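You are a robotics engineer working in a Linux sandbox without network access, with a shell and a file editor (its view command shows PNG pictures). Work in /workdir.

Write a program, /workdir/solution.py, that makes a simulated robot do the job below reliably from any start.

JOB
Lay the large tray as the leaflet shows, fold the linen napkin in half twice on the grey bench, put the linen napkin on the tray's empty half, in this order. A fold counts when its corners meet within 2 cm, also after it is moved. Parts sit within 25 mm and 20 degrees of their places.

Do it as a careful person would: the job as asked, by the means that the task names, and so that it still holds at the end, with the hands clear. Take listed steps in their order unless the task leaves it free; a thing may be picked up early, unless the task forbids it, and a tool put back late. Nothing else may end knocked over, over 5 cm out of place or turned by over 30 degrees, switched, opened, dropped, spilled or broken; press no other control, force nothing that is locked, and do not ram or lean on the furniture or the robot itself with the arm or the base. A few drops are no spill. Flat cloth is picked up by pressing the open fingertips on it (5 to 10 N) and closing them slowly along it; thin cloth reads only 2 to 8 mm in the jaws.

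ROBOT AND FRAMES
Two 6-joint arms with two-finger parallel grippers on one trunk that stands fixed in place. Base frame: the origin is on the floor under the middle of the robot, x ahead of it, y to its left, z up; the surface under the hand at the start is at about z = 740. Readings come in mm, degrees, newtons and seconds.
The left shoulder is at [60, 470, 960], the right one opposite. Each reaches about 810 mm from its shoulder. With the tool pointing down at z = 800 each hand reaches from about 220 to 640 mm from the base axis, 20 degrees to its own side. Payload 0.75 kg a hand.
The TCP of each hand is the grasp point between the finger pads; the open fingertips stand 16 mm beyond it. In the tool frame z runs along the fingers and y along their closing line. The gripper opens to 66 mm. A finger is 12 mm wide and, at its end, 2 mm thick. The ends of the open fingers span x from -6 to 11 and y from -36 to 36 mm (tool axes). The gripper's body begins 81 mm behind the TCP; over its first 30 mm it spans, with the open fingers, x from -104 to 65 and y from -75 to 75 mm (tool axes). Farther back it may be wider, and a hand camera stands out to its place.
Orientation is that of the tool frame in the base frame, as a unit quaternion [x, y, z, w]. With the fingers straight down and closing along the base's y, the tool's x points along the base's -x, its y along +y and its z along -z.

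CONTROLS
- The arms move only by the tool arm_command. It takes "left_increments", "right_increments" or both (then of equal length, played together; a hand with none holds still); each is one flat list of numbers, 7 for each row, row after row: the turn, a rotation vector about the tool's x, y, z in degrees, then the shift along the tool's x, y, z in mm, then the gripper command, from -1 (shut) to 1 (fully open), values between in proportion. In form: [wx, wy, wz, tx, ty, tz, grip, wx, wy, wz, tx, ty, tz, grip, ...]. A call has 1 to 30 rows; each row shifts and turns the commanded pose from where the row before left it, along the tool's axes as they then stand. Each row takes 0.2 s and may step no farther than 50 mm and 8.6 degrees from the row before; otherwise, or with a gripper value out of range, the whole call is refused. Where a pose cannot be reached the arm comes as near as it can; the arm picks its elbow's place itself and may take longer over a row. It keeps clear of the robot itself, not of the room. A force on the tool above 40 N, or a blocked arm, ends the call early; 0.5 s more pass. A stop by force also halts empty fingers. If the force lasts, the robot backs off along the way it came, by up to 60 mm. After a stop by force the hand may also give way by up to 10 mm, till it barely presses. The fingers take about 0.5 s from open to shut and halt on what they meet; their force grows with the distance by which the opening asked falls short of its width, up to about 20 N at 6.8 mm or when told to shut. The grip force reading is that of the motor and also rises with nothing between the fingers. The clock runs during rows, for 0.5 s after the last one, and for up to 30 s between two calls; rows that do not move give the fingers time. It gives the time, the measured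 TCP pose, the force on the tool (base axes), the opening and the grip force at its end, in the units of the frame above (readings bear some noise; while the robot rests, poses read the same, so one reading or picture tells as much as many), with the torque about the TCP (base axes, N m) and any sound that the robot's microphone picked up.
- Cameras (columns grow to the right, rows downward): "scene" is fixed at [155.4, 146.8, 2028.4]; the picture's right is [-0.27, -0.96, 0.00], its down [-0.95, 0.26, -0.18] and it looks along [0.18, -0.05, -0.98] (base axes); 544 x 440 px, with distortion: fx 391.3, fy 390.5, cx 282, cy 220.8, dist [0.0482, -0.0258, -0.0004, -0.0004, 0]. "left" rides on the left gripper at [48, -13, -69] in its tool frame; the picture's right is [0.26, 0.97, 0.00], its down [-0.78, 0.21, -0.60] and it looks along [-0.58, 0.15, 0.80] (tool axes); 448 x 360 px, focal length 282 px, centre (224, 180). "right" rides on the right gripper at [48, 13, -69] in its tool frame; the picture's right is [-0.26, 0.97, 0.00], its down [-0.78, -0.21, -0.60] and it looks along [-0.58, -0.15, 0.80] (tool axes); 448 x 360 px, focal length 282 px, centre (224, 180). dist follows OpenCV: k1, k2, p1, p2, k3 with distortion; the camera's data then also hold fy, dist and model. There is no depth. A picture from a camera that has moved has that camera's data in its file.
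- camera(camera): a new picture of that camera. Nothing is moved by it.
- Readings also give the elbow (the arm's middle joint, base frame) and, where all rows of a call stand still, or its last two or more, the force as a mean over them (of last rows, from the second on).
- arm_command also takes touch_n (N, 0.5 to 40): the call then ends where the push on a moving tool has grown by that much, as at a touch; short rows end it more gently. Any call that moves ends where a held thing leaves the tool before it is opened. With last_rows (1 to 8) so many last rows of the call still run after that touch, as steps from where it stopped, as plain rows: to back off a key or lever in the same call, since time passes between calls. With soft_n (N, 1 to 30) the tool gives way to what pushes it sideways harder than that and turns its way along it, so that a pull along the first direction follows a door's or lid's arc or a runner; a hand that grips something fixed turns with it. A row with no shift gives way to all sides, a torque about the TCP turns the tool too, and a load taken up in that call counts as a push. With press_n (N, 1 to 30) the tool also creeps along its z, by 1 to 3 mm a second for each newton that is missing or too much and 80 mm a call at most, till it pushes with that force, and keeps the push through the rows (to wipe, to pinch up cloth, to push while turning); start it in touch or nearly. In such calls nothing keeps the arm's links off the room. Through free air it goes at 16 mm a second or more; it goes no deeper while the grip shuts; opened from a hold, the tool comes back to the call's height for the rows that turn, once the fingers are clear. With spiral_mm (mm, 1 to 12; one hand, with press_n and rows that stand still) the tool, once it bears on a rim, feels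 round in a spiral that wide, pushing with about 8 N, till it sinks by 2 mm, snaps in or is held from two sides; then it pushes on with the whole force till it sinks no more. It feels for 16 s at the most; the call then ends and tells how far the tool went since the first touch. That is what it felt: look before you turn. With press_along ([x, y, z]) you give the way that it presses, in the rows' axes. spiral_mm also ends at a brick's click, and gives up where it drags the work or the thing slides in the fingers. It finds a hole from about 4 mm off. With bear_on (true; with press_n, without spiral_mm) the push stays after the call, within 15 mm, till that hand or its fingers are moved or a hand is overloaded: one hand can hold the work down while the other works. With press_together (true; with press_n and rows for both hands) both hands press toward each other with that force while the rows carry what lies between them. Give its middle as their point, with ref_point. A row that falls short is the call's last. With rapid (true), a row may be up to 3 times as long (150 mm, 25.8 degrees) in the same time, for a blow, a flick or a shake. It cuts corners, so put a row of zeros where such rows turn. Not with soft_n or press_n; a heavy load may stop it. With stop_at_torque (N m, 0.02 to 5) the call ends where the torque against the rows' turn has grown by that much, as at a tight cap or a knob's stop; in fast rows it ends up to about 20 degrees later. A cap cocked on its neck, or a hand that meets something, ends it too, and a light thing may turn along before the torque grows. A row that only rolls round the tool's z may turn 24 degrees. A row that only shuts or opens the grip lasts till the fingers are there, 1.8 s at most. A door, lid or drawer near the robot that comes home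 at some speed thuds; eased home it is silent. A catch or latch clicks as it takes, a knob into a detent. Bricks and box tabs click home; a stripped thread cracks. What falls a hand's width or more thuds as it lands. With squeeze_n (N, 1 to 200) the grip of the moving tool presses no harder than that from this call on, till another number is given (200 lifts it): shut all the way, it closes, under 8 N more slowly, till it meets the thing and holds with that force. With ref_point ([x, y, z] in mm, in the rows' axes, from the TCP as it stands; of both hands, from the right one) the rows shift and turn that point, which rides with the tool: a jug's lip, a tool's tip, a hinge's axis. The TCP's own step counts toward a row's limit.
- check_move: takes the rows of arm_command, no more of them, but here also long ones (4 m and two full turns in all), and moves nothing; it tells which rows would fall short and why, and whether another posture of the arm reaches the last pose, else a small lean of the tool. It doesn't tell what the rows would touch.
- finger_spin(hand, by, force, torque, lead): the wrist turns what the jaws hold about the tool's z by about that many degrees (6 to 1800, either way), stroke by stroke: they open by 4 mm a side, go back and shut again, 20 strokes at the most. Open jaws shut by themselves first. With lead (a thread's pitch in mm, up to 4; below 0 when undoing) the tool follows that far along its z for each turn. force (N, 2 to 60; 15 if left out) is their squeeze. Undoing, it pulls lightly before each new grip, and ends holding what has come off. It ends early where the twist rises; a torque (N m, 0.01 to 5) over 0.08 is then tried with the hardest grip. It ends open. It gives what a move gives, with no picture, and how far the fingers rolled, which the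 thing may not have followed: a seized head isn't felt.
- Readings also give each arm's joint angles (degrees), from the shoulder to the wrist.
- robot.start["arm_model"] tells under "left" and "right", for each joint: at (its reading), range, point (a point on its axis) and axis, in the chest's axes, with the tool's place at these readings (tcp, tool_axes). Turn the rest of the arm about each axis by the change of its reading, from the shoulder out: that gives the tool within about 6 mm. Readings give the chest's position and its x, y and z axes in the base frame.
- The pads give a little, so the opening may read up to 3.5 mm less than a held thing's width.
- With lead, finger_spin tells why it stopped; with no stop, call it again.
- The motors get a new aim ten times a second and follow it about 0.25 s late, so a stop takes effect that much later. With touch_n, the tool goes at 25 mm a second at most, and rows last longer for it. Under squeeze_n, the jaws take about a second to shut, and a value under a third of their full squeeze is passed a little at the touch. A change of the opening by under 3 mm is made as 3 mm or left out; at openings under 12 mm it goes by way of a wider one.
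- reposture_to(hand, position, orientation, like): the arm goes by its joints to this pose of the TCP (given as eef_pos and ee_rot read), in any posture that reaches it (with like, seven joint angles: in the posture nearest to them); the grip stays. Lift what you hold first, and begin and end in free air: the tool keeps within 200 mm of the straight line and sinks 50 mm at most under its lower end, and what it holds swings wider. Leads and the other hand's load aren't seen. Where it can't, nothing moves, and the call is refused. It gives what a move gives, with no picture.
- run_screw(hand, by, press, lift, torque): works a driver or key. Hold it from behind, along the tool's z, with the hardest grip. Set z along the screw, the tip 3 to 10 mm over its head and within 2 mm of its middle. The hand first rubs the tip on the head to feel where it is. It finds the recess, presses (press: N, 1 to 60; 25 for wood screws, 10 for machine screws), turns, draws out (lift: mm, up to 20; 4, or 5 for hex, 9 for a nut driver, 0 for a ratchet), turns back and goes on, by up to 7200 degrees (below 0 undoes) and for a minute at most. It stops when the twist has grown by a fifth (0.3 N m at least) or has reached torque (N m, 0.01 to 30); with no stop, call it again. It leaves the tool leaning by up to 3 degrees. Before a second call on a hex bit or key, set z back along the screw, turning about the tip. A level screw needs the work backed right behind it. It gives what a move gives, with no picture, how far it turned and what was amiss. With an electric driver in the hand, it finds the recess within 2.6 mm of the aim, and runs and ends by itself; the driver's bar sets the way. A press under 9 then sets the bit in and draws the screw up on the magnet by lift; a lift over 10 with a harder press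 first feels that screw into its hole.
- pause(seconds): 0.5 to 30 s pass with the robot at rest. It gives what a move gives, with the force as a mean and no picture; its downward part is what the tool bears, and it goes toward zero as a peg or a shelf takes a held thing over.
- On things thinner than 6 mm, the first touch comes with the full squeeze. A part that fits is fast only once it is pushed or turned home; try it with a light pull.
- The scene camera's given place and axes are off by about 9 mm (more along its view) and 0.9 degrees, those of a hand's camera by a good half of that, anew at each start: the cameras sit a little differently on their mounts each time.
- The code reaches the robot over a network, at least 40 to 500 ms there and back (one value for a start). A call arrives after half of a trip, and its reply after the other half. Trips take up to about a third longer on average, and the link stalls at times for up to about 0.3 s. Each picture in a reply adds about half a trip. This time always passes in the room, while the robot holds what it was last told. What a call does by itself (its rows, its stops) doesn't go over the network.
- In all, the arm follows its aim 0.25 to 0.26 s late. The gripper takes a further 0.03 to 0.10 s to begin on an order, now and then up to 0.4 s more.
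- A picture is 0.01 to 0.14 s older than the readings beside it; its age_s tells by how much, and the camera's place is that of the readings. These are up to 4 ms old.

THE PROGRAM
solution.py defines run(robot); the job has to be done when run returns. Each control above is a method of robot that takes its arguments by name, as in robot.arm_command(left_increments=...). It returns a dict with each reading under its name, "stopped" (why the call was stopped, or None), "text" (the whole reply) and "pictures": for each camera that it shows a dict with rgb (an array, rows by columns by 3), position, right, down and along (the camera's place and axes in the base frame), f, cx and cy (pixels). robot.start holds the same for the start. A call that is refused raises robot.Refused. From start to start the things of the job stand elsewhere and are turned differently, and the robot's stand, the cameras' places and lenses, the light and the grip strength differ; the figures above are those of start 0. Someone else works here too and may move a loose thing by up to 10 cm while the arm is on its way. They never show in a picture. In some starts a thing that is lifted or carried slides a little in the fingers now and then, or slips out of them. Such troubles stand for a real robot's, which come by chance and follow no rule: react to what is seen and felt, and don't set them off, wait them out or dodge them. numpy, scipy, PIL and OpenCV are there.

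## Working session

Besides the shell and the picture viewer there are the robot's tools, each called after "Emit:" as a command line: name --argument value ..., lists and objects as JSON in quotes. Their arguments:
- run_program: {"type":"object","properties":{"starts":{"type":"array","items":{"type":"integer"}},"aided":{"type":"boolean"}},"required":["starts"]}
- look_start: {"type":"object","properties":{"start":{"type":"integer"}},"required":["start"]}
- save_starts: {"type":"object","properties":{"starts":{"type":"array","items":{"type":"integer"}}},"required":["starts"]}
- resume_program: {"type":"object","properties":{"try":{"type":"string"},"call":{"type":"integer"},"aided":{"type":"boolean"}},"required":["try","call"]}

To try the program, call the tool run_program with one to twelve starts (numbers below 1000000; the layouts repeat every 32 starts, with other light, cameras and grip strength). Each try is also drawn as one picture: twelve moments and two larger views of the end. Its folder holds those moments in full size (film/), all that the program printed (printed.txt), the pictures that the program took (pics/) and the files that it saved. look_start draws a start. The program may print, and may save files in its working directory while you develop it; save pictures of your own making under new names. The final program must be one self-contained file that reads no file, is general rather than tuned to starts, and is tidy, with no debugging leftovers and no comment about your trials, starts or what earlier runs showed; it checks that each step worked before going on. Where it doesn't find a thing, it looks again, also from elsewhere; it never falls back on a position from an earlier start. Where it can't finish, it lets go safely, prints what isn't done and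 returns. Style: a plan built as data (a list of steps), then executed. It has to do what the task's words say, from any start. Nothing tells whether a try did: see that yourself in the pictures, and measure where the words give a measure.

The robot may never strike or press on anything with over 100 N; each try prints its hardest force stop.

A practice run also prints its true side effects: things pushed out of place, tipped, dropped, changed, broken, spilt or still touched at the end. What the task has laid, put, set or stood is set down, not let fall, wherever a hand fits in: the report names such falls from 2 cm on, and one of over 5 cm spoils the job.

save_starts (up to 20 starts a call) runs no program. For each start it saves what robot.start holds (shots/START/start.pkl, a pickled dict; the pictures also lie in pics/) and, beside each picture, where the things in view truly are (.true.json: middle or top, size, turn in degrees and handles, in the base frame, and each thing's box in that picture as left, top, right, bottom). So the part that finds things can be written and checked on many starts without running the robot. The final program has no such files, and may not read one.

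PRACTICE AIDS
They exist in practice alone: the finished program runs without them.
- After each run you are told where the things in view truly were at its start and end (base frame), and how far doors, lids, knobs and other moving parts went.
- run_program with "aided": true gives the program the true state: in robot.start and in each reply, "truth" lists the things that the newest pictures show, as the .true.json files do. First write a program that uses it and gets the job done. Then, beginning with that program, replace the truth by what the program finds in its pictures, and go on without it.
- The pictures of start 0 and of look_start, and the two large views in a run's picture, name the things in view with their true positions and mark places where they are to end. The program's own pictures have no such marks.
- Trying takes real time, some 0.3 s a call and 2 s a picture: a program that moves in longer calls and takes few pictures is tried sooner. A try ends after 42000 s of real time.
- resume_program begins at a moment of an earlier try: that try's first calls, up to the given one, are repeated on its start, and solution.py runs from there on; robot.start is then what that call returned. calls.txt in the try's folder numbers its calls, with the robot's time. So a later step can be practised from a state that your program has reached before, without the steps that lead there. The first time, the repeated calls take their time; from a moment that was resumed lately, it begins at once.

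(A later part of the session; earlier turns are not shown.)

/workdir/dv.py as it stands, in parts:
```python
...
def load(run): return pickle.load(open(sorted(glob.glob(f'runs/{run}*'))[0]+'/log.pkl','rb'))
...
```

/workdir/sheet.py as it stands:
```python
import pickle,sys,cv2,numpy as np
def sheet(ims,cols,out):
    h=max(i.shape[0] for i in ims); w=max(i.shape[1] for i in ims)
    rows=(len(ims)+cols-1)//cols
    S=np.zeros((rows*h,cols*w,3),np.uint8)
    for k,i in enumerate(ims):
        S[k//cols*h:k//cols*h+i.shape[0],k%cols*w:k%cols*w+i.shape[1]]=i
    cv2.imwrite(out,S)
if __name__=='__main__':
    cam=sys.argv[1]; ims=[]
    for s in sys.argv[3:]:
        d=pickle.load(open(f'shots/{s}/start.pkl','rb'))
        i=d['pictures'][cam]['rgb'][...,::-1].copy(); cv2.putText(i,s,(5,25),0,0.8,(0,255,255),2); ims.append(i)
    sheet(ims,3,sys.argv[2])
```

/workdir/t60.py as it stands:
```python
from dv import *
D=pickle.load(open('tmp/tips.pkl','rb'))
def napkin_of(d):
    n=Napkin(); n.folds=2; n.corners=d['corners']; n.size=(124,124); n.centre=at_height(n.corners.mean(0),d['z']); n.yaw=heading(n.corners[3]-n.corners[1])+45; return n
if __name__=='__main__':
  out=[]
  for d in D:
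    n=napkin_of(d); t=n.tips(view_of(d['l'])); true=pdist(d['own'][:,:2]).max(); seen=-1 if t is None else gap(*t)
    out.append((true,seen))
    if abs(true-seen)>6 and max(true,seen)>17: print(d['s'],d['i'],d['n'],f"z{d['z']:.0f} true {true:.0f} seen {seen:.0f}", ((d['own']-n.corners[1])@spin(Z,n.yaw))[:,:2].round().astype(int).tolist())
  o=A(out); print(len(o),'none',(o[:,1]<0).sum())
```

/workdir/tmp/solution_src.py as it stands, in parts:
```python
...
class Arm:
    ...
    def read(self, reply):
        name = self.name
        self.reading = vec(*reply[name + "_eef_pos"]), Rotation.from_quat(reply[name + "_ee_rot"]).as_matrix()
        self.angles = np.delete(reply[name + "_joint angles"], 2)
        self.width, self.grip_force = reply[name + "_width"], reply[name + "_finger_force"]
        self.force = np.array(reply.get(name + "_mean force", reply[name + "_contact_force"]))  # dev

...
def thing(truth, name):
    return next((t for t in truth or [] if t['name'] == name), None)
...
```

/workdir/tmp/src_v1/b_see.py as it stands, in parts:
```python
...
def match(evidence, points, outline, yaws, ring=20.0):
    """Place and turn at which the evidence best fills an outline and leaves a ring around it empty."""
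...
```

```bash
cd /workdir && cat src/b_see.py src/d_table.py src/f_zdev.py
```

```text
# Reading pictures

def ramp(values, low, high):
    return np.clip((values - low) / (high - low), 0, 1)


def closed(image, size):
    """The image with its dark gaps filled where they are narrower than size pixels."""
    disc = cv2.getStructuringElement(cv2.MORPH_ELLIPSE, (size, size))
    return cv2.morphologyEx(image.astype(np.float32), cv2.MORPH_CLOSE, disc)


def largest(mask):
    """The mask's largest connected part."""
    parts = ndimage.label(mask)[0]
    return parts == np.bincount(parts.ravel(), mask.ravel()).argmax()


def colours(rgb):
    """How green, maroon, wooden, light and like a bright line each pixel is; NaN where the robot hides the view."""
    level = np.log(cv2.GaussianBlur(rgb, (0, 0), 0.6) + 4)
    light, tint = level.mean(2), level[..., ::2] - level[..., 1:2]
    plain = (np.linalg.norm(tint, axis=2) < 0.2) & (light > 4.4)
    plain |= not plain.any()
    red, blue = np.moveaxis(tint - np.median(tint[plain], axis=0), 2, 0)
    hidden = ndimage.binary_opening((light < 4.0) & (np.hypot(red, blue) < 0.16), iterations=2)
    unstriped, lines = closed(light, 11), light + closed(-light, 11)
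    maps = {"green": ramp(-red - 0.4 * blue, 0.1, 0.3), "maroon": ramp(red, 0.15, 0.35) * ramp(blue, -0.15, 0),
            "wood": ramp(red - 0.5 * blue, 0.15, 0.35), "light": light * 4, "line": ramp(lines, 0.02, 0.1),
            "cloth": np.maximum(unstriped, np.percentile(light[plain], 15)) * 4}
    maps["glaze"] = maps["light"] * (closed(maps["green"], 9) > 0.5)
    hidden = ndimage.binary_dilation(hidden, iterations=2)
    return {name: np.where(hidden, np.nan, values) for name, values in maps.items()}


def grid(centre, reach, cell, z):
    xs, ys = (np.arange(-(r // cell), r // cell + 1) * cell + c for c, r in zip(centre[:2], np.broadcast_to(reach, 2)))
    return np.stack([*np.meshgrid(xs, ys, indexing="ij"), np.full((len(xs), len(ys)), z)], -1).reshape(-1, 3)


def rectangle(length, width, z=0.0):
    return vec((1, 1, 1), (-1, 1, 1), (-1, -1, 1), (1, -1, 1)) * vec(length / 2, width / 2, z)


def sides(corners, count, face=Z):
    """Points on the sides of a polygon that runs counter-clockwise round its face, and the ways out of it there."""
    ends = np.roll(corners, -1, axis=0)
    t = (np.arange(count)[:, None] + 0.5) / count
    points = corners[:, None] * (1 - t) + ends[:, None] * t
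    return points.reshape(-1, 3), np.repeat(np.cross(unit(ends - corners), face), count, axis=0)


def circle(radius, z):
    out = polar(np.arange(0, 360, 10.0))
    return out * radius + Z * z, out


def contrast(view, colour, insides, outsides):
    """By how much, from -1 to 1, the colour is stronger at the first points than at the second."""
    inside, outside = (sample(view.colours[colour], view.project(points)) for points in (insides, outsides))
    return np.nan_to_num(np.clip(inside - outside, -1, 1))


def fit(view, edges, places, yaws, step, slop):
    """Score, place and heading with which edges, given as (points, ways out, colour, weight), match the view best."""
    def score(places, yaw, depth):
        total = 0
        for points, outs, colour, weight in edges:
            shifts = (0, -depth - 6) if colour == "line" else (-depth, depth)
            ends = (places[:, None] + (points + outs * shift) @ spin(Z, yaw).T for shift in shifts)
            total += weight * contrast(view, colour, *ends).mean(1)
        return total / sum(abs(edge[3]) for edge in edges)

    def best(places, yaws, depth):
        scores = np.array([score(places, yaw, depth) for yaw in yaws])
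        yaw, place = np.unravel_index(scores.argmax(), scores.shape)
        return scores.max(), places[place], yaws[yaw]

    places = places[np.isfinite(sample(view.rgb, view.project(places[:, None] + edges[0][0][::4]))[..., 0]).any(1)]
    if not len(places):
        return 0.0, None, None
    _, place, yaw = best(places, yaws, step)
    pixel, turns = np.linalg.norm(place - view.origin) / view.lens[0, 0], np.ptp(yaws[:2]) * vec(0, -1, 1, -2, 2)
    for scale in 0.5 ** np.arange(1, 5):
        _, place, yaw = best(grid(place, 2.1 * step * scale, step * scale, place[2]),
                             np.unique(yaw + turns * scale), max(step * scale, 0.8 * pixel, slop / 2))
    return score(place[None], yaw, max(slop, 1.5 * pixel))[0], place, yaw


class Trace:
    """Where, within reach pixels of an outline, the brightness falls most steeply from its left to its right."""

    def __init__(self, view, brightness, points, tangents, reach):
        pixels = view.project(points)
        ahead = unit(view.project(points + tangents) - pixels + 1e-9)
        self.normals = np.stack([-ahead[:, 1], ahead[:, 0]], 1)
        offsets = np.arange(-reach - 1, reach + 1.01, 0.25)
        profile = sample(brightness, pixels[:, None] + offsets[:, None] * self.normals[:, None])
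        fall = np.nan_to_num((profile[:, :-8] - profile[:, 8:]) / np.nan_to_num(profile).max(1, keepdims=True).clip(1))
        peak = fall.argmax(1)
        self.pixels = pixels + offsets[4:-4][peak, None] * self.normals
        self.good = (fall.max(1) > 0.065) & (peak > 0) & (peak < fall.shape[1] - 1)

    def misfit(self, view, points):
        return ((view.project(points) - self.pixels) * self.normals).sum(1)[self.good]


def register(view, brightness, points, tangents, reach, play=(20, 20, 20, 2, 2, 2)):
    """The view, moved by about play till an outline up to reach mm off lies on its edges, and their trace."""
    change, reach = np.zeros(6), reach * view.lens[0, 0] / np.linalg.norm(points.mean(0) - view.origin)
    for pixels in (max(4, reach), max(4, reach / 2), max(3, reach / 4), 2):
        trace = Trace(view.shifted(change), brightness, points, tangents, pixels)
        change = least_squares(lambda x: np.r_[trace.misfit(view.shifted(x), points), x / play],
                               change, loss="soft_l1", f_scale=0.4).x
    trace.good[trace.good] = np.abs(trace.misfit(view.shifted(change), points)) < 1.2
    return view.shifted(change), trace


# Finding things

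def park_pose(arm):
    return vec(200, arm.shoulder[1], 1060), tool(0)


def viewpoint(arm, target, blocks, distance, swing, pitch):
    """A pose from which the hand's camera has the target in the open part of its picture."""
    toward = heading(target - arm.shoulder)
    turned, lean, farther = combos((0, -20, 20, -40, 40), range(-25, 60, 5), (0, 50, 100))
    axes = spin(np.cross(Z, polar(toward)), -lean) @ tool(toward + swing + turned, pitch)
    sight = axes @ unit(arm.mount[1] @ vec(0, -0.15, 1))
    position = target - sight * (distance + farther[:, None]) - axes @ arm.mount[0]
    room = np.minimum(position[:, 2] - BENCH_Z - 60, gap(position, arm.shoulder) - 130)
    eases = np.minimum(ease(arm, position, axes, blocks) - 3, room / 4)
    best = np.argmax(np.minimum(eases, ENOUGH) - np.abs(turned) / 20 - np.abs(lean) / 10 - farther / 25)
    return position[best], axes[best]


class Table:
    """What is known about the bench and the things on it, and the ways of looking at them."""

    MIDDLE, REACH = vec(540, -80, BENCH_Z), (310, 660)

    def __init__(self, rig):
        self.rig = rig
        self.tray, self.leaflet, self.napkin = Tray(), Leaflet(), Napkin()
        self.saucer, self.cup, self.holder = Saucer(), Cup(), Holder()
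        self.sachet = Sachet(self.holder)
        self.solids = self.leaflet, self.tray, self.saucer, self.cup, self.sachet, self.holder
        self.front = None

    def blocks(self, but=None):
        known = [thing for thing in self.solids if thing is not but and thing.centre is not None]
        return [block for thing in known for block in thing.blocks()]

    def level(self, thing, point):
        """The height of what the thing would stand on at this point."""
        tray, saucer = self.tray, self.saucer
        on_tray = thing is not tray and tray.centre is not None and tray.blocks()[0].beside(point) < 0
        on_saucer = thing is self.cup and saucer.centre is not None and gap(point, saucer.centre) < 45
        return BENCH_Z + tray.floor * on_tray + saucer.well * on_saucer

    def free_spots(self, thing):
        """Spots between the arms that have room for the thing, the handiest first."""
        spots = grid((430, 0), (140, 240), 20.0, BENCH_Z)
        radius = thing.size[0] / 2 + 25 * (thing is self.cup)
        gaps = [block.beside(spots) for block in self.blocks(thing)]
        room = np.min([spots[:, 0] - self.front, *gaps], axis=0) - radius
        reach = np.max([gap(spots, arm.shoulder) for arm in self.rig.arms], axis=0)
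        off_cloth = np.minimum(self.napkin.blocks()[0].beside(spots), radius)
        chosen = [spot for spot in [self.tray.spot(-85, 0)] if gap(spot, self.rig.left.shoulder) < 700]
        for index in np.argsort(np.abs(reach - 600) / 3 - np.minimum(room, 60) - np.maximum(off_cloth, 0) / 2):
            if room[index] > 8 and all(gap(spots[index], spot) > 70 for spot in chosen):
                chosen.append(spots[index])
        return chosen[:8]

    def park(self, *arms):
        away = {arm: park_pose(arm) for arm in arms if np.linalg.norm(arm.pose[0] - park_pose(arm)[0]) > 30}
        if away:
            self.rig.travel(away, self.blocks(), rest=2)

    def send(self, arm, pose, opening=66):
        """Takes one hand to a pose in free air, with the other one out of its way."""
        self.park(self.rig.other(arm))
        arm.grip = opening / 33 - 1
        for _ in range(2):
            stopped = self.rig.travel({arm: pose}, self.blocks(), rest=3)
            if not stopped or "out of reach" in stopped:
                return
            self.rig.move(arm, arm.pose[0] + Z * 40)
        raise Trouble(f"the {arm.name} hand met something on its way")

    def look_at(self, point, distance, swing, pitch):
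        """A view of the point from the hand that is to work there."""
        arm = self.rig.right if gap(point, self.rig.right.shoulder) < 700 or point[1] < 0 else self.rig.left
        self.send(arm, viewpoint(arm, point, self.blocks(), distance, swing, pitch))
        return self.rig.look(arm)

    def overview(self):
        self.park(*self.rig.arms)
        return self.rig.look()

    def see(self, thing, view, around, reach):
        return thing.see(view, around, reach, lambda point: self.level(thing, point))

    def spots(self, thing, view, around, reach):
        """Whether the view shows where the thing is, if not yet all about it."""
        before = thing.centre
        self.see(thing, view, around, reach)
        return thing.centre is not before

    def leads(self, thing, overview=None):
        """Looks all over the bench, in an overview and then from the hands; yields wherever the thing seems to be."""
        if self.spots(thing, overview or self.overview(), self.MIDDLE, self.REACH):
            yield thing.centre
        for x, y in ((420, 0), (420, -330), (640, -330), (640, 0), (640, 330), (420, 330)):
            point = vec(x, y, BENCH_Z)
            if self.spots(thing, self.look_at(point, 480, 0, thing.pitches[0]), point, 280):
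                yield thing.centre
        raise Trouble(f"the {thing.name} cannot be made out anywhere")

    def locate(self, thing):
        """Takes a close look at a thing, from other sides too, and searches for it if it has gone; returns the view."""
        TAG[0] = "locate " + thing.name  # dev
        leads = self.leads(thing)
        while True:
            for swing, pitch in zip((0, 35, -35), thing.pitches):
                view = self.look_at(thing.centre + Z * thing.height / 2, thing.distance, swing, pitch)
                if self.see(thing, view, thing.centre, 130):
                    report(self, thing)  # dev
                    return view
            next(leads)


# Calibration and survey

class Sighting:
    """The napkin's edges in an uncalibrated picture, with the joint angles at which a hand took it."""

    def __init__(self, rig, arm, napkin):
        self.arm, self.angles = arm, arm and arm.angles
        self.view = rig.picture(arm.name if arm else "scene")
        places = grid(napkin.centre, 130, 20, BENCH_Z)
        score, centre, yaw = fit(self.view, napkin.edges(), places, np.arange(0, 90.0, 6), 24, 24)
        self.clear = score > 0.35
        if self.clear:
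            points, outs = sides(napkin.outline(centre, napkin.yaw + wrap(yaw - napkin.yaw, 90)), 30)
            self.trace = register(self.view, napkin.brightness(self.view), points, np.cross(Z, outs), 32)[1]
            self.clear = np.sort(self.trace.good.reshape(4, -1).sum(1))[1] > 5 and self.trace.good.sum() > 45
        note("sighting", score, centre, yaw, self.clear)  # dev

    def differs_from(self, other):
        """Whether the napkin has moved between two sightings from the same place."""
        return self.clear and other.clear and np.median(gap(self.trace.pixels, other.trace.pixels)) > 1.5

    def calibrated(self, errors):
        return self.arm.calibrated(self.view, self.angles, errors) if self.arm else self.view.shifted(errors)


def fingertips(arm):
    """Points in the tool frame on the outline that the open fingertips show the hand's camera, and the way along it."""
    far = vec((-5.9, 33, -2), (-2.0, 33, 16.2), (8.1, 33, 16.2), (13.9, 33, -2))
    near = vec((15.0, -33, -2), (8.1, -33, 16.4), (-2.3, -33, 16.5), (-4.2, -33, -2))
    starts, ends = (np.r_[far[part], near[part]] * vec(1, arm.side, 1) for part in (slice(0, 3), slice(1, 4)))
    t = np.linspace(0.2, 0.8, 6)[:, None, None]
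    return (starts + (ends - starts) * t).reshape(-1, 3), np.tile(unit(ends - starts) * arm.side, (6, 1))


def fit_calibration(rig, napkin, sightings):
    """Joint offsets, camera mounts, the scene camera's place and the napkin's; and each sighting's misfit in pixels."""
    spread = np.r_[np.tile([0.7, 0.3, 0.3, 2.5, 1.5, 3, 5, 5, 5, 0.4, 0.4, 0.4], 2), 6, 6, 10, 0.6, 0.6, 0.6]
    own = {rig.left: slice(0, 12), rig.right: slice(12, 24), None: slice(24, 30)}
    views = {arm: [s.view for s in sightings if s.arm is arm] for arm in rig.arms}
    fingers = {}

    def misfits(x):
        points = sides(napkin.outline(napkin.centre + vec(*x[30:32], 0), napkin.yaw + x[32]), 30)[0]
        return ([s.trace.misfit(s.calibrated(x[own[s.arm]]), points) for s in sightings]
                + [trace.misfit(arm.mounted(views[arm][0], x[own[arm]]), fingertips(arm)[0])
                   for arm, trace in fingers.items()])

    def solve(x):
        return least_squares(lambda x: np.concatenate([*misfits(x), x[:30] / spread]), x, loss="soft_l1").x

    x = solve(np.zeros(33))
    note("napkin only", x, [round(np.sqrt(np.mean(m ** 2)), 2) for m in misfits(x)])  # dev
    for arm in rig.arms:
        brightest = np.max([cv2.GaussianBlur(view.rgb.mean(2), (0, 0), 0.7) for view in views[arm]], axis=0)
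        trace = register(arm.mounted(views[arm][0], x[own[arm]]), brightest, *fingertips(arm), 6)[1]
        if trace.good.sum() > 27:
            fingers[arm] = trace
    x = solve(x)
    note("with fingers", x, [round(np.sqrt(np.mean(m ** 2)), 2) for m in misfits(x)], [int(t.good.sum()) for t in fingers.values()])  # dev
    return x, vec(*[np.sqrt(np.mean(m ** 2)) for m in misfits(x)[:len(sightings)]])


def calibrate(table):
    """Finds the errors of both arms and of all cameras from pictures of the napkin lying still."""
    rig, napkin = table.rig, table.napkin
    for _ in range(3):
        overview = table.overview()
        next(table.leads(napkin, overview))
        table.spots(table.leaflet, overview, table.MIDDLE, table.REACH)
        table.park(*rig.arms)
        TAG[0] = "calibrate"  # dev
        sightings = [Sighting(rig, None, napkin)]
        for arm in rig.arms:
            for swing, pitch in ((0, 28), (60, 0), (0, 0), (-60, 0), (20, -18)):
                table.send(arm, viewpoint(arm, napkin.centre, table.blocks(), 400, swing * arm.side, pitch))
                sightings.append(Sighting(rig, arm, napkin))
        table.park(*rig.arms)
        if Sighting(rig, None, napkin).differs_from(sightings[0]):
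            continue
        sightings = [s for s in sightings if s.clear]
        while all(sum(s.arm is arm for s in sightings) > 2 for arm in rig.arms):
            x, misfits = fit_calibration(rig, napkin, sightings)
            if misfits.max() < 0.7:
                rig.left.errors, rig.right.errors, rig.scene_error = x[:12], x[12:24], x[24:30]
                napkin.centre, napkin.yaw = napkin.centre + vec(*x[30:32], 0), napkin.yaw + x[32]
                return
            del sightings[misfits.argmax()]
    raise Trouble("the pictures of the napkin do not agree")


def front_edge(table):
    """The x of the bench's front edge: the last long step in brightness between the robot and the tray."""
    tray = table.tray
    nearest = tray.centre[0] - tray.size[0] / 2
    TAG[0] = "front"  # dev
    for aside, pitch in ((60, -25), (-40, -15), (140, -35)):
        view = table.look_at(vec(nearest - 30, tray.centre[1] + aside, BENCH_Z), 330, 0, pitch)
        strip = grid((nearest - 68, tray.centre[1] + aside), (55, 150), 2.5, BENCH_Z).reshape(45, -1, 3)
        light = np.log(sample(view.rgb.mean(2), view.project(strip)) + 4)
        steps = np.abs(np.nan_to_num(np.clip(light[3:] - light[:-3], -0.3, 0.3)).mean(1))
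        note("front", strip[np.flatnonzero(steps >= 0.7 * steps.max())[-1], 0, 0], steps.max(), (steps * 100).astype(int))  # dev
        if steps.max() > 0.07:
            return strip[np.flatnonzero(steps > 0.7 * steps.max())[-1], 0, 0] - 3
    return nearest - 30


def survey(table):
    """Finds every thing, and the front edge of the bench."""
    TAG[0] = "survey"  # dev
    overview = table.overview()
    for thing in table.solids[:-1]:
        next(table.leads(thing, overview))
    table.locate(table.leaflet)
    table.locate(table.tray)
    table.front = front_edge(table)


import pickle, traceback
np.set_printoptions(precision=1, suppress=True, linewidth=220)
LOG = []; NOTES = []; TAG = ['']; VARIANT = {}; A = np.array
def note(*a):
    NOTES.append(' '.join(str(round(float(x), 2)) if isinstance(x, (float, np.floating)) else str(x).replace('np.float64', '') for x in a))
def thing(truth, name):
    return next((t for t in truth or [] if t['name'] == name), None)
def _picture(self, name):
    r = self.robot.camera(camera=name); pic = r['pictures'][name]; self.truth = r.get('truth')
    LOG.append(dict(tag=TAG[0], cam=name, pic=pic, truth=self.truth, t=r.get('time_s'), scene_error=self.scene_error.copy(), arms={a.name: copy.deepcopy(a.__dict__) for a in self.arms}))
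    note('pic', len(LOG) - 1, name, TAG[0], r.get('time_s'))
    return View(pic)
Rig.picture = _picture
def snap(rig, tag, *cams):
    TAG[0] = tag
    for c in cams: rig.picture(c)
    TAG[0] = ''
def show(rig, tag, *arms):
    for a in arms:
        note(f"{tag} {a.name[0]} t={rig.reply['time_s']} pos {a.pose[0]} lag {a.aim[0] - a.reading[0]} {turn_of(a.aim[1] @ a.reading[1].T)} F {a.force} w {a.width} g {rig.reply[a.name + '_finger_force']} stop {rig.reply['stopped']}")
def dev(main):
    def run(robot):
        try: main(robot)
        except Exception: NOTES.append(traceback.format_exc()); print('CRASH', traceback.format_exc()[-300:])
        pickle.dump(LOG, open('log.pkl', 'wb')); pickle.dump(CALLS, open('calls.pkl', 'wb')); open('notes.txt', 'w').write('\n'.join(NOTES) + '\n')
    return run
def cloth(rig, tag=''):
    t = thing(rig.truth, 'linen napkin')
    if t:
        c = np.array(t['own_corners']); note('  napkin', tag, c.astype(int).tolist(), t['top_z'], t['lies_open'], np.array(t['corners'])[:, :2].astype(int).tolist()); return c
NAMES = {'tray': 'large wooden tray', 'saucer': 'green saucer', 'cup': 'green cup', 'napkin': 'linen napkin'}
def true_place(truth, name):
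    t = thing(truth, NAMES.get(name, name))
    if not t: return None
    c, yaw = A(t['centre']), t.get('yaw', 0.); standing = name == 'sugar sachet' and 80 < t['tilt'] < 100
    if name == 'cup': c = c - polar(yaw) * 16.5
    elif name not in ('saucer', 'napkin'): yaw += 90
    return at_height(c, 740 if standing or name == 'napkin' else t['foot_top_z'][0]), yaw, standing
def report(table, th):
    p = true_place(table.rig.truth, th.name)
    if p: note('ERR', th.name, th.centre - p[0], round(wrap(th.yaw - p[1], th.symmetry)) if th.name not in ('saucer', 'napkin') else '')
    if th.name == 'napkin': cloth(table.rig, 'seen')
def note_pinch(rig, poses, before):
    for arm, pose in poses.items():
        across = pose[1][:, 1] * np.sign(pose[1][:, 1] @ (pose[0] - arm.shoulder))
        note("REL pinch", arm.name[0], "level", *[round(np.degrees(p[1][:, 1] @ across * p[1][2, 1]), 1) for p in (before[arm], arm.pose)], "shift", *[round((tip_of(p) - tip_of(pose)) @ across, 1) for p in (before[arm], arm.pose)], "z", round(tip_of(before[arm])[2] - 740, 1), "F", round(arm.force[2]), "w", arm.width, rig.reply["stopped"])
def begin(table):
    k = int(abs(table.rig.robot.start['pictures']['scene']['position'][0] * 10)); vary(k); note('VARIANT', VARIANT)
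def vary(k): pass
def PROBE(fold, rig): pass
def done(table, name):
    extra = ''
    if 'napkin' in name and 'calib' not in name:
        t = thing(table.rig.truth, 'linen napkin')
        if t:
            c = A(t['own_corners']); d = np.linalg.norm(c[:, None] - c, axis=2)
            extra = np.sort(d, 1)[:, 1].round().tolist() if table.napkin.folds == 1 else round(d.max())
    note('RESULT', name, table.rig.reply['time_s'], extra)
CALLS = []
_send = Rig.send
def _logged(self, rows, **options):
    before = {a.name: a.aim for a in self.arms}; out = _send(self, rows, **options)
    CALLS.append(dict(tag=TAG[0], options=options, reply={k: v for k, v in self.reply.items() if k not in ('pictures', 'text', 'truth')}, arms={a.name: copy.deepcopy(a.__dict__) for a in self.arms}, moved=[a.name for a in rows]))
    if out and 'touch_n' not in options: note('STOP', self.reply['time_s'], out, [(a.name, a.pose[0].round().tolist(), a.force.round().tolist()) for a in rows])
    return out
Rig.send = _logged
def true_spread(rig):
    t = thing(getattr(rig, 'truth', None), 'linen napkin')
    return t and round(pdist(A(t['own_corners'])).max())
```

```bash
cd /workdir && cat mont.py && ls runs | tail -40 && ls runs/069_start1013 && ls runs/069_start1013/pics | tail -40 && cat runs/069_start1013/printed.txt | head; cat t80.py; cat t59.py | head -60
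```

```text
import sys,cv2,numpy as np,glob
run,cols,sc=sys.argv[1],int(sys.argv[2]),float(sys.argv[3]); ims=[]
for a in sys.argv[4:]:
    s,k=a.split(':'); f=glob.glob(f'runs/{run}_start{s}/pics/{int(k):03d}_*.png')[0]; im=cv2.resize(cv2.imread(f),(int(448*sc),int(360*sc)),interpolation=cv2.INTER_CUBIC if sc>1 else cv2.INTER_AREA)
    cv2.putText(im,a,(4,14),0,0.5,(0,255,255),1); ims.append(im)
while len(ims)%cols: ims.append(ims[0]*0)
cv2.imwrite('tmp/a.png',np.vstack([np.hstack(ims[i:i+cols]) for i in range(0,len(ims),cols)]))
066_start22
066_start23
066_start24
066_start25
068_start451
068_start455
068_start466
068_start469
068_start473
068_start498
068_start501
068_start530
068_start533
068_start562
068_start565
068_start594
069_start1010
069_start1013
069_start1027
069_start1031
069_start1036
069_start1039
069_start26
069_start27
069_start28
069_start29
069_start30
069_start31
070_start1010
070_start1013
070_start1027
070_start1042
070_start1045
070_start1074
070_start1077
070_start1106
070_start26
070_start28
071_start1010
072_start1010
calls.txt
film
film.png
pics
printed.txt
solution.py
233_right.json
233_right.png
245_right.json
245_right.png
247_right.json
247_right.png
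249_right.json
249_right.png
253_left.json
253_left.png
254_right.json
254_right.png
273_left.json
273_left.png
275_left.json
275_left.png
279_left.json
279_left.png
280_right.json
280_right.png
297_right.json
297_right.png
300_left.json
300_left.png
304_right.json
304_right.png
306_right.json
306_right.png
308_right.json
308_right.png
320_right.json
320_right.png
322_right.json
322_right.png
334_right.json
334_right.png
337_right.json
337_right.png
339_right.json
339_right.png
import glob,re,numpy as np
rows=[]
for f in sorted(glob.glob('runs/*/notes.txt')):
    run=f.split('/')[1]
    if int(run[:3])<53: continue
    L=open(f).read().split('\n'); stage=0; seq=[]; n=0
    if not any('calibrate' in l and 'RESULT' in l for l in L): continue
    for l in L:
        if l.startswith('RESULT carry'): stage=1
        m=re.match(r'RESULT tips (\S+) true (\S+)',l)
        if m and m[1]!='None' and m[2]!='None': seq.append([stage,float(m[1]),float(m[2]),n])
        if l.startswith('pic') and ' slid ' in l: n+=1
    for i,s in enumerate(seq):
        nxt=seq[i+1] if i+1<len(seq) and seq[i+1][0]==s[0] else None
        rows.append((run,*s,nxt[2] if nxt else np.nan))
R=np.array([r[1:] for r in rows]); print(len(R),len({r[0] for r in rows}))
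last=np.isnan(R[:,4])
for st in (0,1):
    print('stage',st,'final true',np.sort(R[last&(R[:,0]==st),2]).astype(int).tolist())
print('seen bins: true values')
for lo,hi in ((0,8),(8,11),(11,13),(13,15),(15,17),(17,20)):
    m=(R[:,1]>=lo)&(R[:,1]<hi); print(lo,hi,np.sort(R[m,2]).astype(int).tolist())
print('slides with seen<22: stage n seen true -> true')
for r in R[~last&(R[:,1]<22)]: print(f'{int(r[0])}/{int(r[3])}:{r[1]:.0f},{r[2]:.0f}>{r[4]:.0f}',end='  ')
# dataset of all 'tips' views with napkin state
from dv import *
import re
def nums(s): return [float(x) for x in re.findall(r'-?\d+\.?\d*',s)]
D=[]
for run in ('037','038','039','040','041','046','053','059'):
  for r in last(run):
    s=r.split('start')[1]
    if not glob.glob(r+'/log.pkl'): continue
    L=pickle.load(open(r+'/log.pkl','rb')); N=open(r+'/notes.txt').read().split('\n')
    pos={int(l.split()[1]):k for k,l in enumerate(N) if l.startswith('pic ')}
    n=0
    for i,l in enumerate(L):
        if l['tag']!='tips': continue
        t=thing(l['truth'],'linen napkin')
        if not t: continue
        before=N[:pos[i]]; c=A(nums([x for x in before if x.startswith('corners')][-1].split(']] ')[0])[:8]).reshape(4,2)
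        z=nums([x for x in before if x.startswith('see napkin')][-1])[3]
        j=max(k for k in range(i) if L[k]['tag'].startswith('locate nap'))
        D.append(dict(s=s,run=run,i=i,n=n,l=l,loc=L[j],corners=np.c_[c,np.full(4,z+2.5)],z=z,own=A(t['own_corners']))); n+=1
pickle.dump(D,open('tmp/tips.pkl','wb')); print(len(D))
```

```bash
cd /workdir && python3 mont.py 069 3 1.2 1013:304 1013:306 1013:308 1013:320 1013:322 1013:334 && ls runs/069_start1027/pics | grep png | tail -22 | tr '\n' ' ' && ls runs/069_start26/pics | grep png | tail -16 | tr '\n' ' '; cp tmp/a.png tmp/a1.png
```

```text
189_right.png 191_right.png 195_left.png 196_right.png 215_right.png 218_left.png 221_right.png 223_right.png 226_right.png 240_right.png 243_left.png 246_right.png 250_left.png 253_right.png 256_left.png 259_right.png 263_left.png 266_right.png 269_left.png 273_right.png 275_right.png 277_right.png 183_right.png 185_right.png 189_left.png 190_right.png 207_right.png 211_left.png 222_left.png 225_right.png 227_right.png 229_right.png 231_right.png 234_right.png 245_right.png 248_right.png 250_right.png 252_right.png 
```

View /workdir/tmp/a1.png

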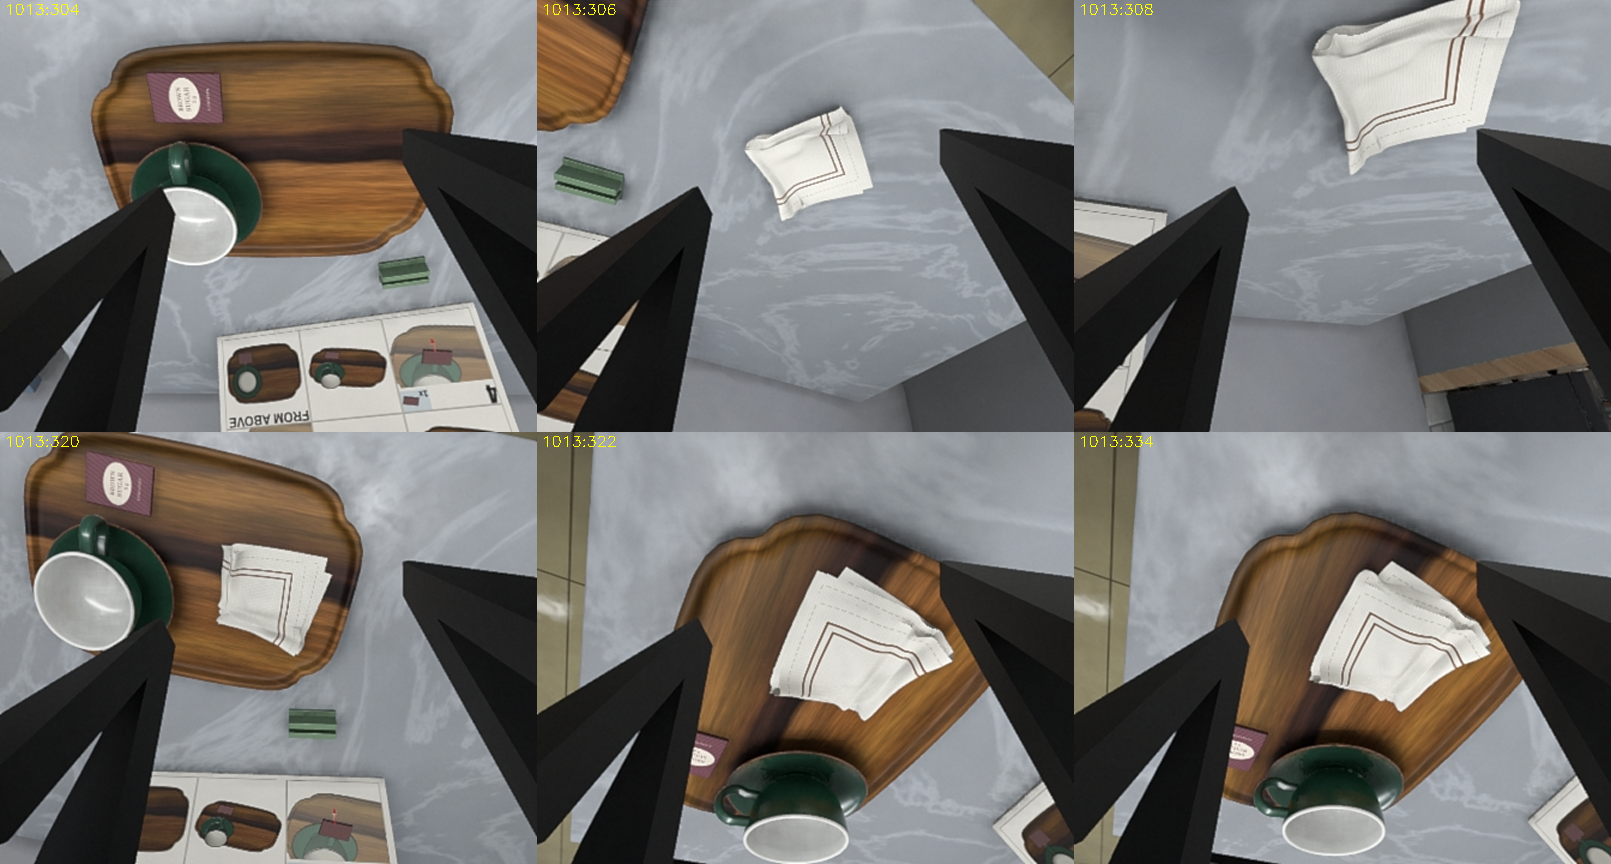

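```bash
cd /workdir && cat > zoom.py <<'EOF'
import sys,cv2,numpy as np,glob
# zoom.py cols size  run:start:idx:cx:cy:r ...
cols,size=int(sys.argv[1]),int(sys.argv[2]); ims=[]
for a in sys.argv[3:]:
    run,s,k,cx,cy,r=a.split(':'); cx,cy,r=int(cx),int(cy),int(r)
    f=glob.glob(f'runs/{run}_start{s}/pics/{int(k):03d}_*.png')[0]; im=cv2.imread(f)
    im=cv2.copyMakeBorder(im,200,200,200,200,0)[cy+200-r:cy+200+r,cx+200-r:cx+200+r]
    im=cv2.resize(im,(size,size),interpolation=cv2.INTER_CUBIC)
    im=(np.clip(im/255.,0,1)**1.8*255).astype(np.uint8)
    cv2.putText(im,f'{s}:{k}',(4,14),0,0.5,(0,255,255),1); ims.append(im)
while len(ims)%cols: ims.append(ims[0]*0)
cv2.imwrite('tmp/z.png',np.vstack([np.hstack(ims[i:i+cols]) for i in range(0,len(ims),cols)]))
EOF
python3 zoom.py 2 500 069:1013:322:255:150:50 069:1013:334:255:150:50; python3 mont.py 069 4 0.9 1027:226 1027:240 1027:243 1027:246 1027:250 1027:256 1027:263 1027:269 26:207 26:211 26:222 26:248
```

```text
(no output)
```

View /workdir/tmp/z.png

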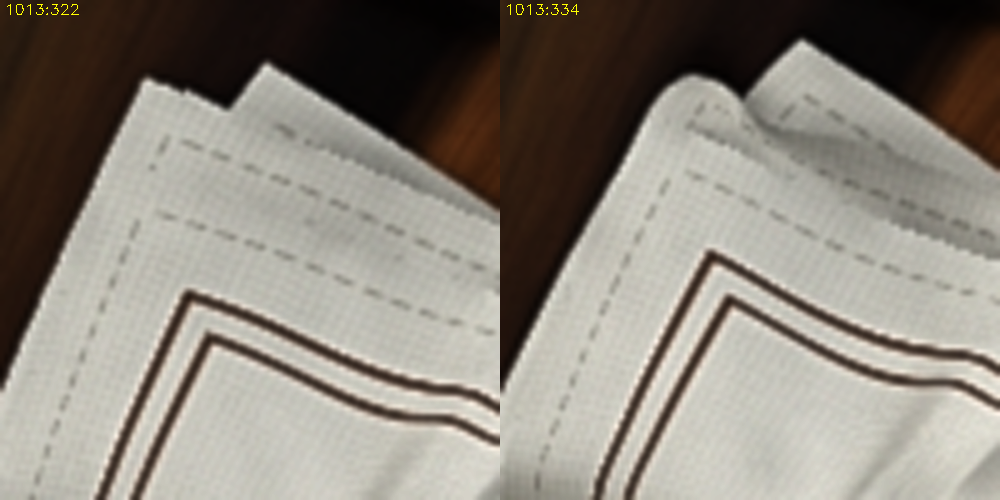

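View /workdir/tmp/a.png

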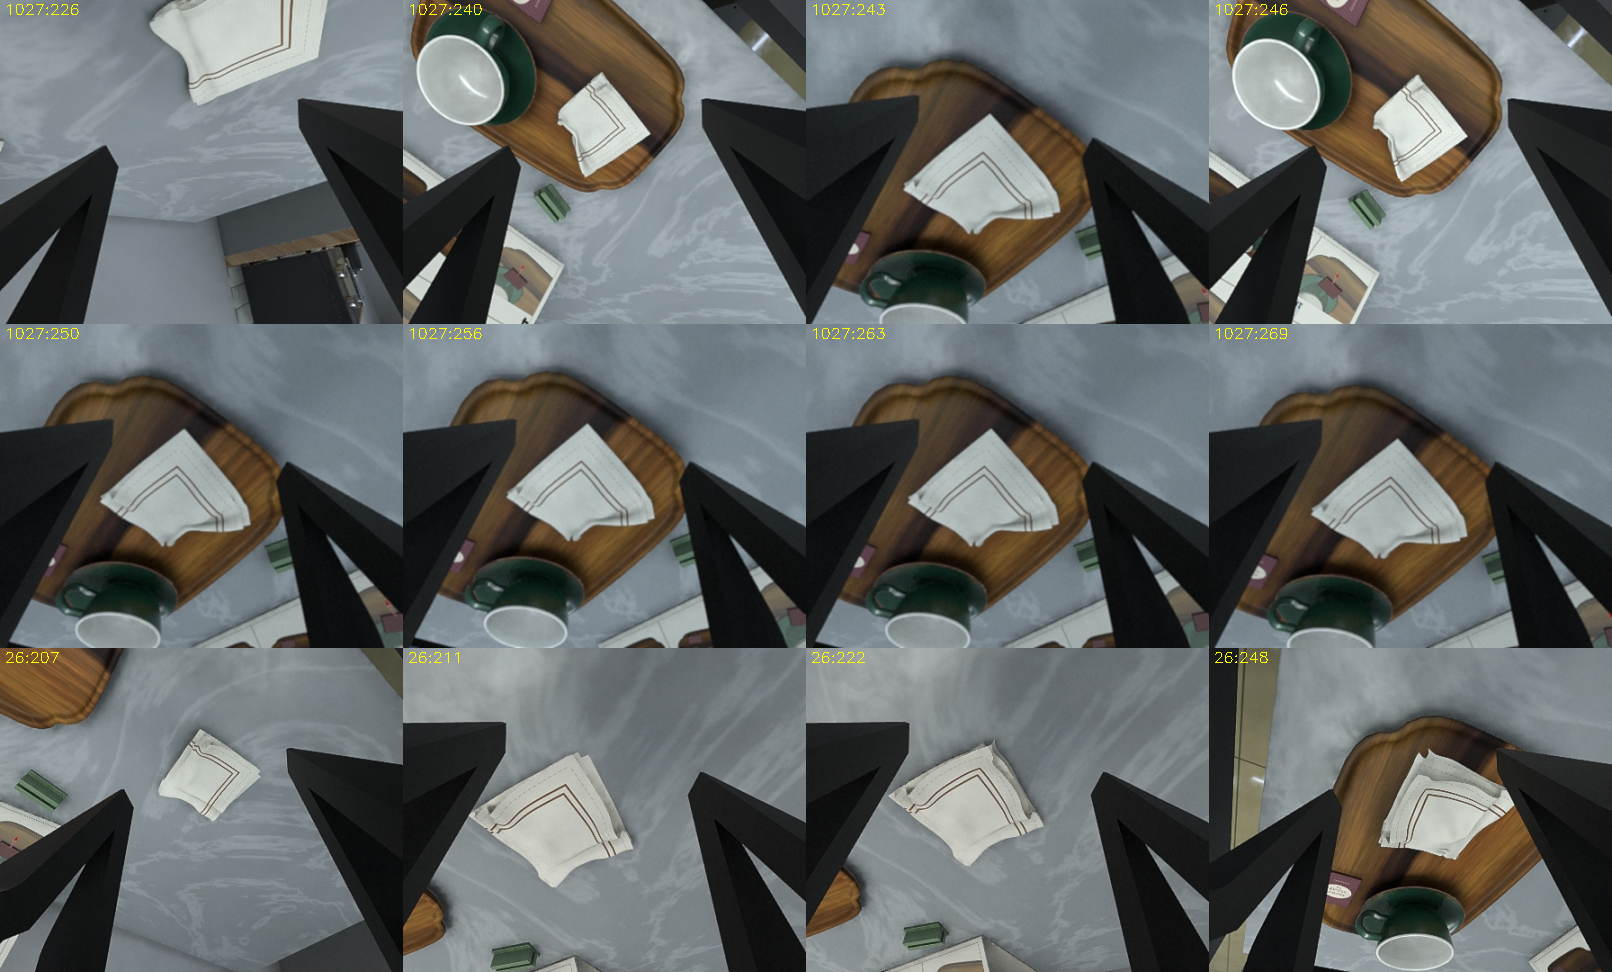

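```bash
cd /workdir && cat dv.py; python3 t80.py; cat t61.py | head -50; cat mkres3.py
```

```text
import glob,sys,time
src=''.join(open(f).read() for f in sorted(glob.glob('src/*.py')))
src=src.replace('__CAL__','{}').replace('__STATE__','None')
exec(compile(src,'solution_src','exec'))
open('tmp/solution_src.py','w').write(src)
from sheet import sheet
def load(run): return pickle.load(open(sorted(glob.glob(f'runs/{run}*'))[0]+'/log.pkl','rb'))
def arm_of(l,name=None):
    a=Arm.__new__(Arm); a.__dict__.update(l['arms'][name or l['cam']]); return a
def view_of(l):
    v=View(l['pic'])
    if l['cam']=='scene': return v.shifted(l['scene_error'])
    a=arm_of(l); return a.calibrated(v,a.angles,a.errors)
def canvas(v,sc=1):
    return cv2.resize(v.rgb[...,::-1].astype(np.uint8),None,fx=sc,fy=sc,interpolation=cv2.INTER_CUBIC)
def dots(im,px,col=(0,0,255),sc=1,r=1):
    for p in np.reshape(px,(-1,2)):
        if np.all(np.abs(p)<3000): cv2.circle(im,tuple(np.int32(((p+.5)*sc-.5)*16)),int(r*16),col,-1,cv2.LINE_AA,4)
def last(n=None):
    n=n or sorted(glob.glob('runs/*/log.pkl'))[-1].split('/')[1][:3]
    return sorted(glob.glob(f'runs/{n}*'),key=lambda r:int(r.split('start')[1].split('_')[0]))
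def logs(n=None): return [(r.split('start')[1],pickle.load(open(r+'/log.pkl','rb'))) for r in last(n) if glob.glob(r+'/log.pkl')]
def tile(l,sc,label=''):
    im=l['pic']['rgb'][...,::-1].copy()
    im=cv2.rotate(im,cv2.ROTATE_180) if l['cam']!='scene' else cv2.resize(im,(448,360),interpolation=cv2.INTER_AREA)
    im=cv2.resize(im,None,fx=sc,fy=sc,interpolation=cv2.INTER_AREA if sc<1 else cv2.INTER_CUBIC)
    cv2.putText(im,f"{label} {l['cam'][0]} {l['tag']}",(4,14),0,0.45,(0,255,255),1,cv2.LINE_AA); return im
162 56
stage 0 final true [4, 5, 6, 6, 7, 7, 7, 7, 8, 8, 8, 9, 9, 9, 9, 9, 9, 9, 10, 10, 10, 10, 10, 11, 11, 11, 12, 12, 12, 12, 13, 13, 13, 14, 14, 14, 14, 15, 15, 15, 15, 15, 16, 16, 16, 16, 16, 16, 16, 17, 17, 18, 19, 19, 20]
stage 1 final true [6, 6, 7, 7, 7, 7, 9, 9, 9, 9, 9, 9, 9, 9, 10, 10, 10, 11, 11, 11, 11, 11, 11, 11, 12, 12, 12, 12, 12, 13, 13, 13, 13, 14, 14, 14, 14, 14, 15, 15, 15, 15, 15, 16, 17, 17, 17, 17, 18, 18, 18, 19, 20, 20, 21, 30]
seen bins: true values
0 8 [4, 5, 6, 6, 6, 7, 7, 7, 8, 9, 9, 9, 9, 9, 10, 10, 10, 11, 11, 11, 11, 12, 12, 12, 14, 14, 14, 15, 15, 16, 16, 17, 17, 19, 19, 19, 20]
8 11 [6, 7, 7, 7, 8, 8, 9, 9, 9, 9, 10, 11, 11, 11, 12, 13, 14, 14, 15, 15, 16, 16, 16, 16, 17]
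11 13 [7, 7, 9, 9, 9, 10, 11, 11, 12, 13, 14, 14, 15, 15, 15, 15, 16, 30]
13 15 [9, 9, 10, 11, 12, 13, 13, 13, 13, 13, 14, 15, 16, 17, 18, 18]
15 17 [9, 12, 12, 12, 12, 14, 15, 15, 15, 15, 16, 17, 17, 20, 21, 29, 34]
17 20 [10, 10, 11, 12, 13, 14, 14, 14, 16, 16, 17, 17, 17, 18, 18, 18, 18, 18, 18, 20, 21, 26]
slides with seen<22: stage n seen true -> true
0/0:18,16>6  0/0:20,17>7  0/0:18,18>9  0/0:17,34>26  0/1:20,26>19  0/1:18,11>10  0/0:16,29>22  1/0:15,15>12  0/0:18,17>16  1/1:20,18>18  0/0:16,12>4  0/0:15,15>10  1/0:20,12>7  1/1:19,18>9  0/0:21,19>14  0/1:19,14>13  0/0:17,14>7  1/1:19,18>11  1/0:16,17>7  1/4:22,20>17  0/0:21,22>18  0/1:18,18>12  1/0:18,16>6  0/0:16,15>16  0/0:17,21>12  1/0:16,16>7  0/0:18,13>10  1/1:17,14>11  from t60 import *
sel=[tuple(x.split(':')) for x in sys.argv[1:]]
ims=[]
for d in D:
    if (d['s'],str(d['i'])) not in sel: continue
    n=napkin_of(d); v=view_of(d['l']); R=spin(Z,n.yaw)
    u=np.arange(-45,145,.5); w=np.arange(45,-145,-.5)
    pts=n.corners[1]-Z+np.stack([*np.meshgrid(u,w),np.zeros((len(w),len(u)))],-1)@R.T
    im=np.nan_to_num(sample(v.rgb,v.project(pts)))[...,::-1]; im=np.clip(im*230/np.percentile(im,97),0,255).astype(np.uint8).copy()
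    px=lambda p:(((p-n.corners[1])@R)[...,:2]*[2,-2]+90)
    dots(im,px(d['own']),(0,0,255),1,2); t=n.tips(v)
    if t is not None: dots(im,px(n.dbg),(255,0,0),1,.5); dots(im,px(t),(0,200,0),1,3)
    cv2.putText(im,f"{d['s']}:{d['i']}",(4,14),0,0.45,(0,255,255),1,cv2.LINE_AA); ims.append(im)
sheet(ims,4,'tmp/a.png')
# mkres3.py run:start -> expres.py: resume at the first look at the napkin after the dishes, and go on with the plan
from dv import *
import base64,zlib
S={}; STEPS=eval(sys.argv.pop(1))
for a in sys.argv[1:]:
    run,s,i=a.split(':'); r=f'runs/{run}_start{s}'
    L=pickle.load(open(r+'/log.pkl','rb')); N=open(r+'/notes.txt').read().split('\n')
    i=int(i)
    cam=[c for c in (l.split() for l in open(r+'/calls.txt')) if c[3]=='camera'][i]
    P={}
    for l in L[:i+1]:
        for n in ('leaflet','tray','saucer','cup','sugar sachet','sugar holder'):
            p=true_place(l['truth'],n)
            if p: P[n]=p
    c=A(thing(L[0]['truth'],'linen napkin')['own_corners'])
    front=float(next(l for l in N if l.startswith('front ')).split()[1])-3
    S[tuple(np.round(L[i]['arms']['right']['reading'][0]).tolist())]=dict(arms=L[i]['arms'],scene=L[i]['scene_error'],P=P,napkin=(c.mean(0),wrap(heading(c[1]-c[0]),90)),front=front)
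    print(r,'call',int(cam[0])-1,P,front)
open('expres.py','w').write(f'''
import base64,zlib
STATE=pickle.loads(zlib.decompress(base64.b64decode({base64.b64encode(zlib.compress(pickle.dumps(S)))!r})))
def _init(self, robot):
    self.robot=robot; p=A(robot.start['right_eef_pos']); st=self.st=STATE[min(STATE,key=lambda k:np.linalg.norm(A(k)-p))]
    self.left,self.right=Arm.__new__(Arm),Arm.__new__(Arm); self.left.__dict__.update(st['arms']['left']); self.right.__dict__.update(st['arms']['right'])
    self.arms=self.left,self.right; self.scene_error=st['scene']; self.reply=robot.start
Rig.__init__=_init
def begin(table):
    note('VARIANT',{{}}); st=table.rig.st
    for t in table.solids: t.centre,t.yaw=st['P'][t.name][:2]
    table.sachet.standing=st['P']['sugar sachet'][2]; table.napkin.centre,table.napkin.yaw=st['napkin']; table.front=st['front']
_make_plan=make_plan
def make_plan(table): 
    plan=_make_plan(table); return [plan[k] for k in {STEPS}]
''')
```

```bash
cd /workdir && cat t60.py; cat > t82.py <<'EOF'
# dataset of all 'tips' views with napkin state, all dev runs from 039 on
from dv import *
import re
def nums(s): return [float(x) for x in re.findall(r'-?\d+\.?\d*',s)]
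D=[]
for r in sorted(glob.glob('runs/*/log.pkl')):
    r=r[:-8]; run=r.split('/')[1][:3]
    if int(run)<39 or 42<=int(run)<=45: continue
    s=r.split('start')[1]
    L=pickle.load(open(r+'/log.pkl','rb')); N=open(r+'/notes.txt').read().split('\n')
    pos={int(l.split()[1]):k for k,l in enumerate(N) if l.startswith('pic ')}
    n=0
    for i,l in enumerate(L):
        if l['tag']!='tips': continue
        t=thing(l['truth'],'linen napkin')
        if not t: continue
        before=N[:pos[i]]
        try:
            c=A(nums([x for x in before if x.startswith('corners')][-1].split(']] ')[0])[:8]).reshape(4,2)
            z=nums([x for x in before if x.startswith('see napkin')][-1])[3]
            j=max(k for k in range(i) if L[k]['tag'].startswith('locate nap'))
        except Exception as e: continue
        stage=int(any(x.startswith('RESULT carry') for x in before))
        slid=L[i-1]['tag']=='slid'
        m=re.match(r'RESULT tips (\S+)',N[pos[i]+1]) if pos[i]+1<len(N) else None
        D.append(dict(s=s,run=run,i=i,n=n,l=l,corners=np.c_[c,np.full(4,z+2.5)],z=z,own=A(t['own_corners']),stage=stage,slid=slid,seen=m and m[1],top=t['top_z'])); n+=1
pickle.dump(D,open('tmp/tips2.pkl','wb')); print(len(D))
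EOF
time python3 t82.py
```

```text
from dv import *
D=pickle.load(open('tmp/tips.pkl','rb'))
def napkin_of(d):
    n=Napkin(); n.folds=2; n.corners=d['corners']; n.size=(124,124); n.centre=at_height(n.corners.mean(0),d['z']); n.yaw=heading(n.corners[3]-n.corners[1])+45; return n
if __name__=='__main__':
  out=[]
  for d in D:
    n=napkin_of(d); t=n.tips(view_of(d['l'])); true=pdist(d['own'][:,:2]).max(); seen=-1 if t is None else gap(*t)
    out.append((true,seen))
    if abs(true-seen)>6 and max(true,seen)>17: print(d['s'],d['i'],d['n'],f"z{d['z']:.0f} true {true:.0f} seen {seen:.0f}", ((d['own']-n.corners[1])@spin(Z,n.yaw))[:,:2].round().astype(int).tolist())
  o=A(out); print(len(o),'none',(o[:,1]<0).sum())
253
real	0m11.059s
user	0m1.575s
sys	0m1.963s
```

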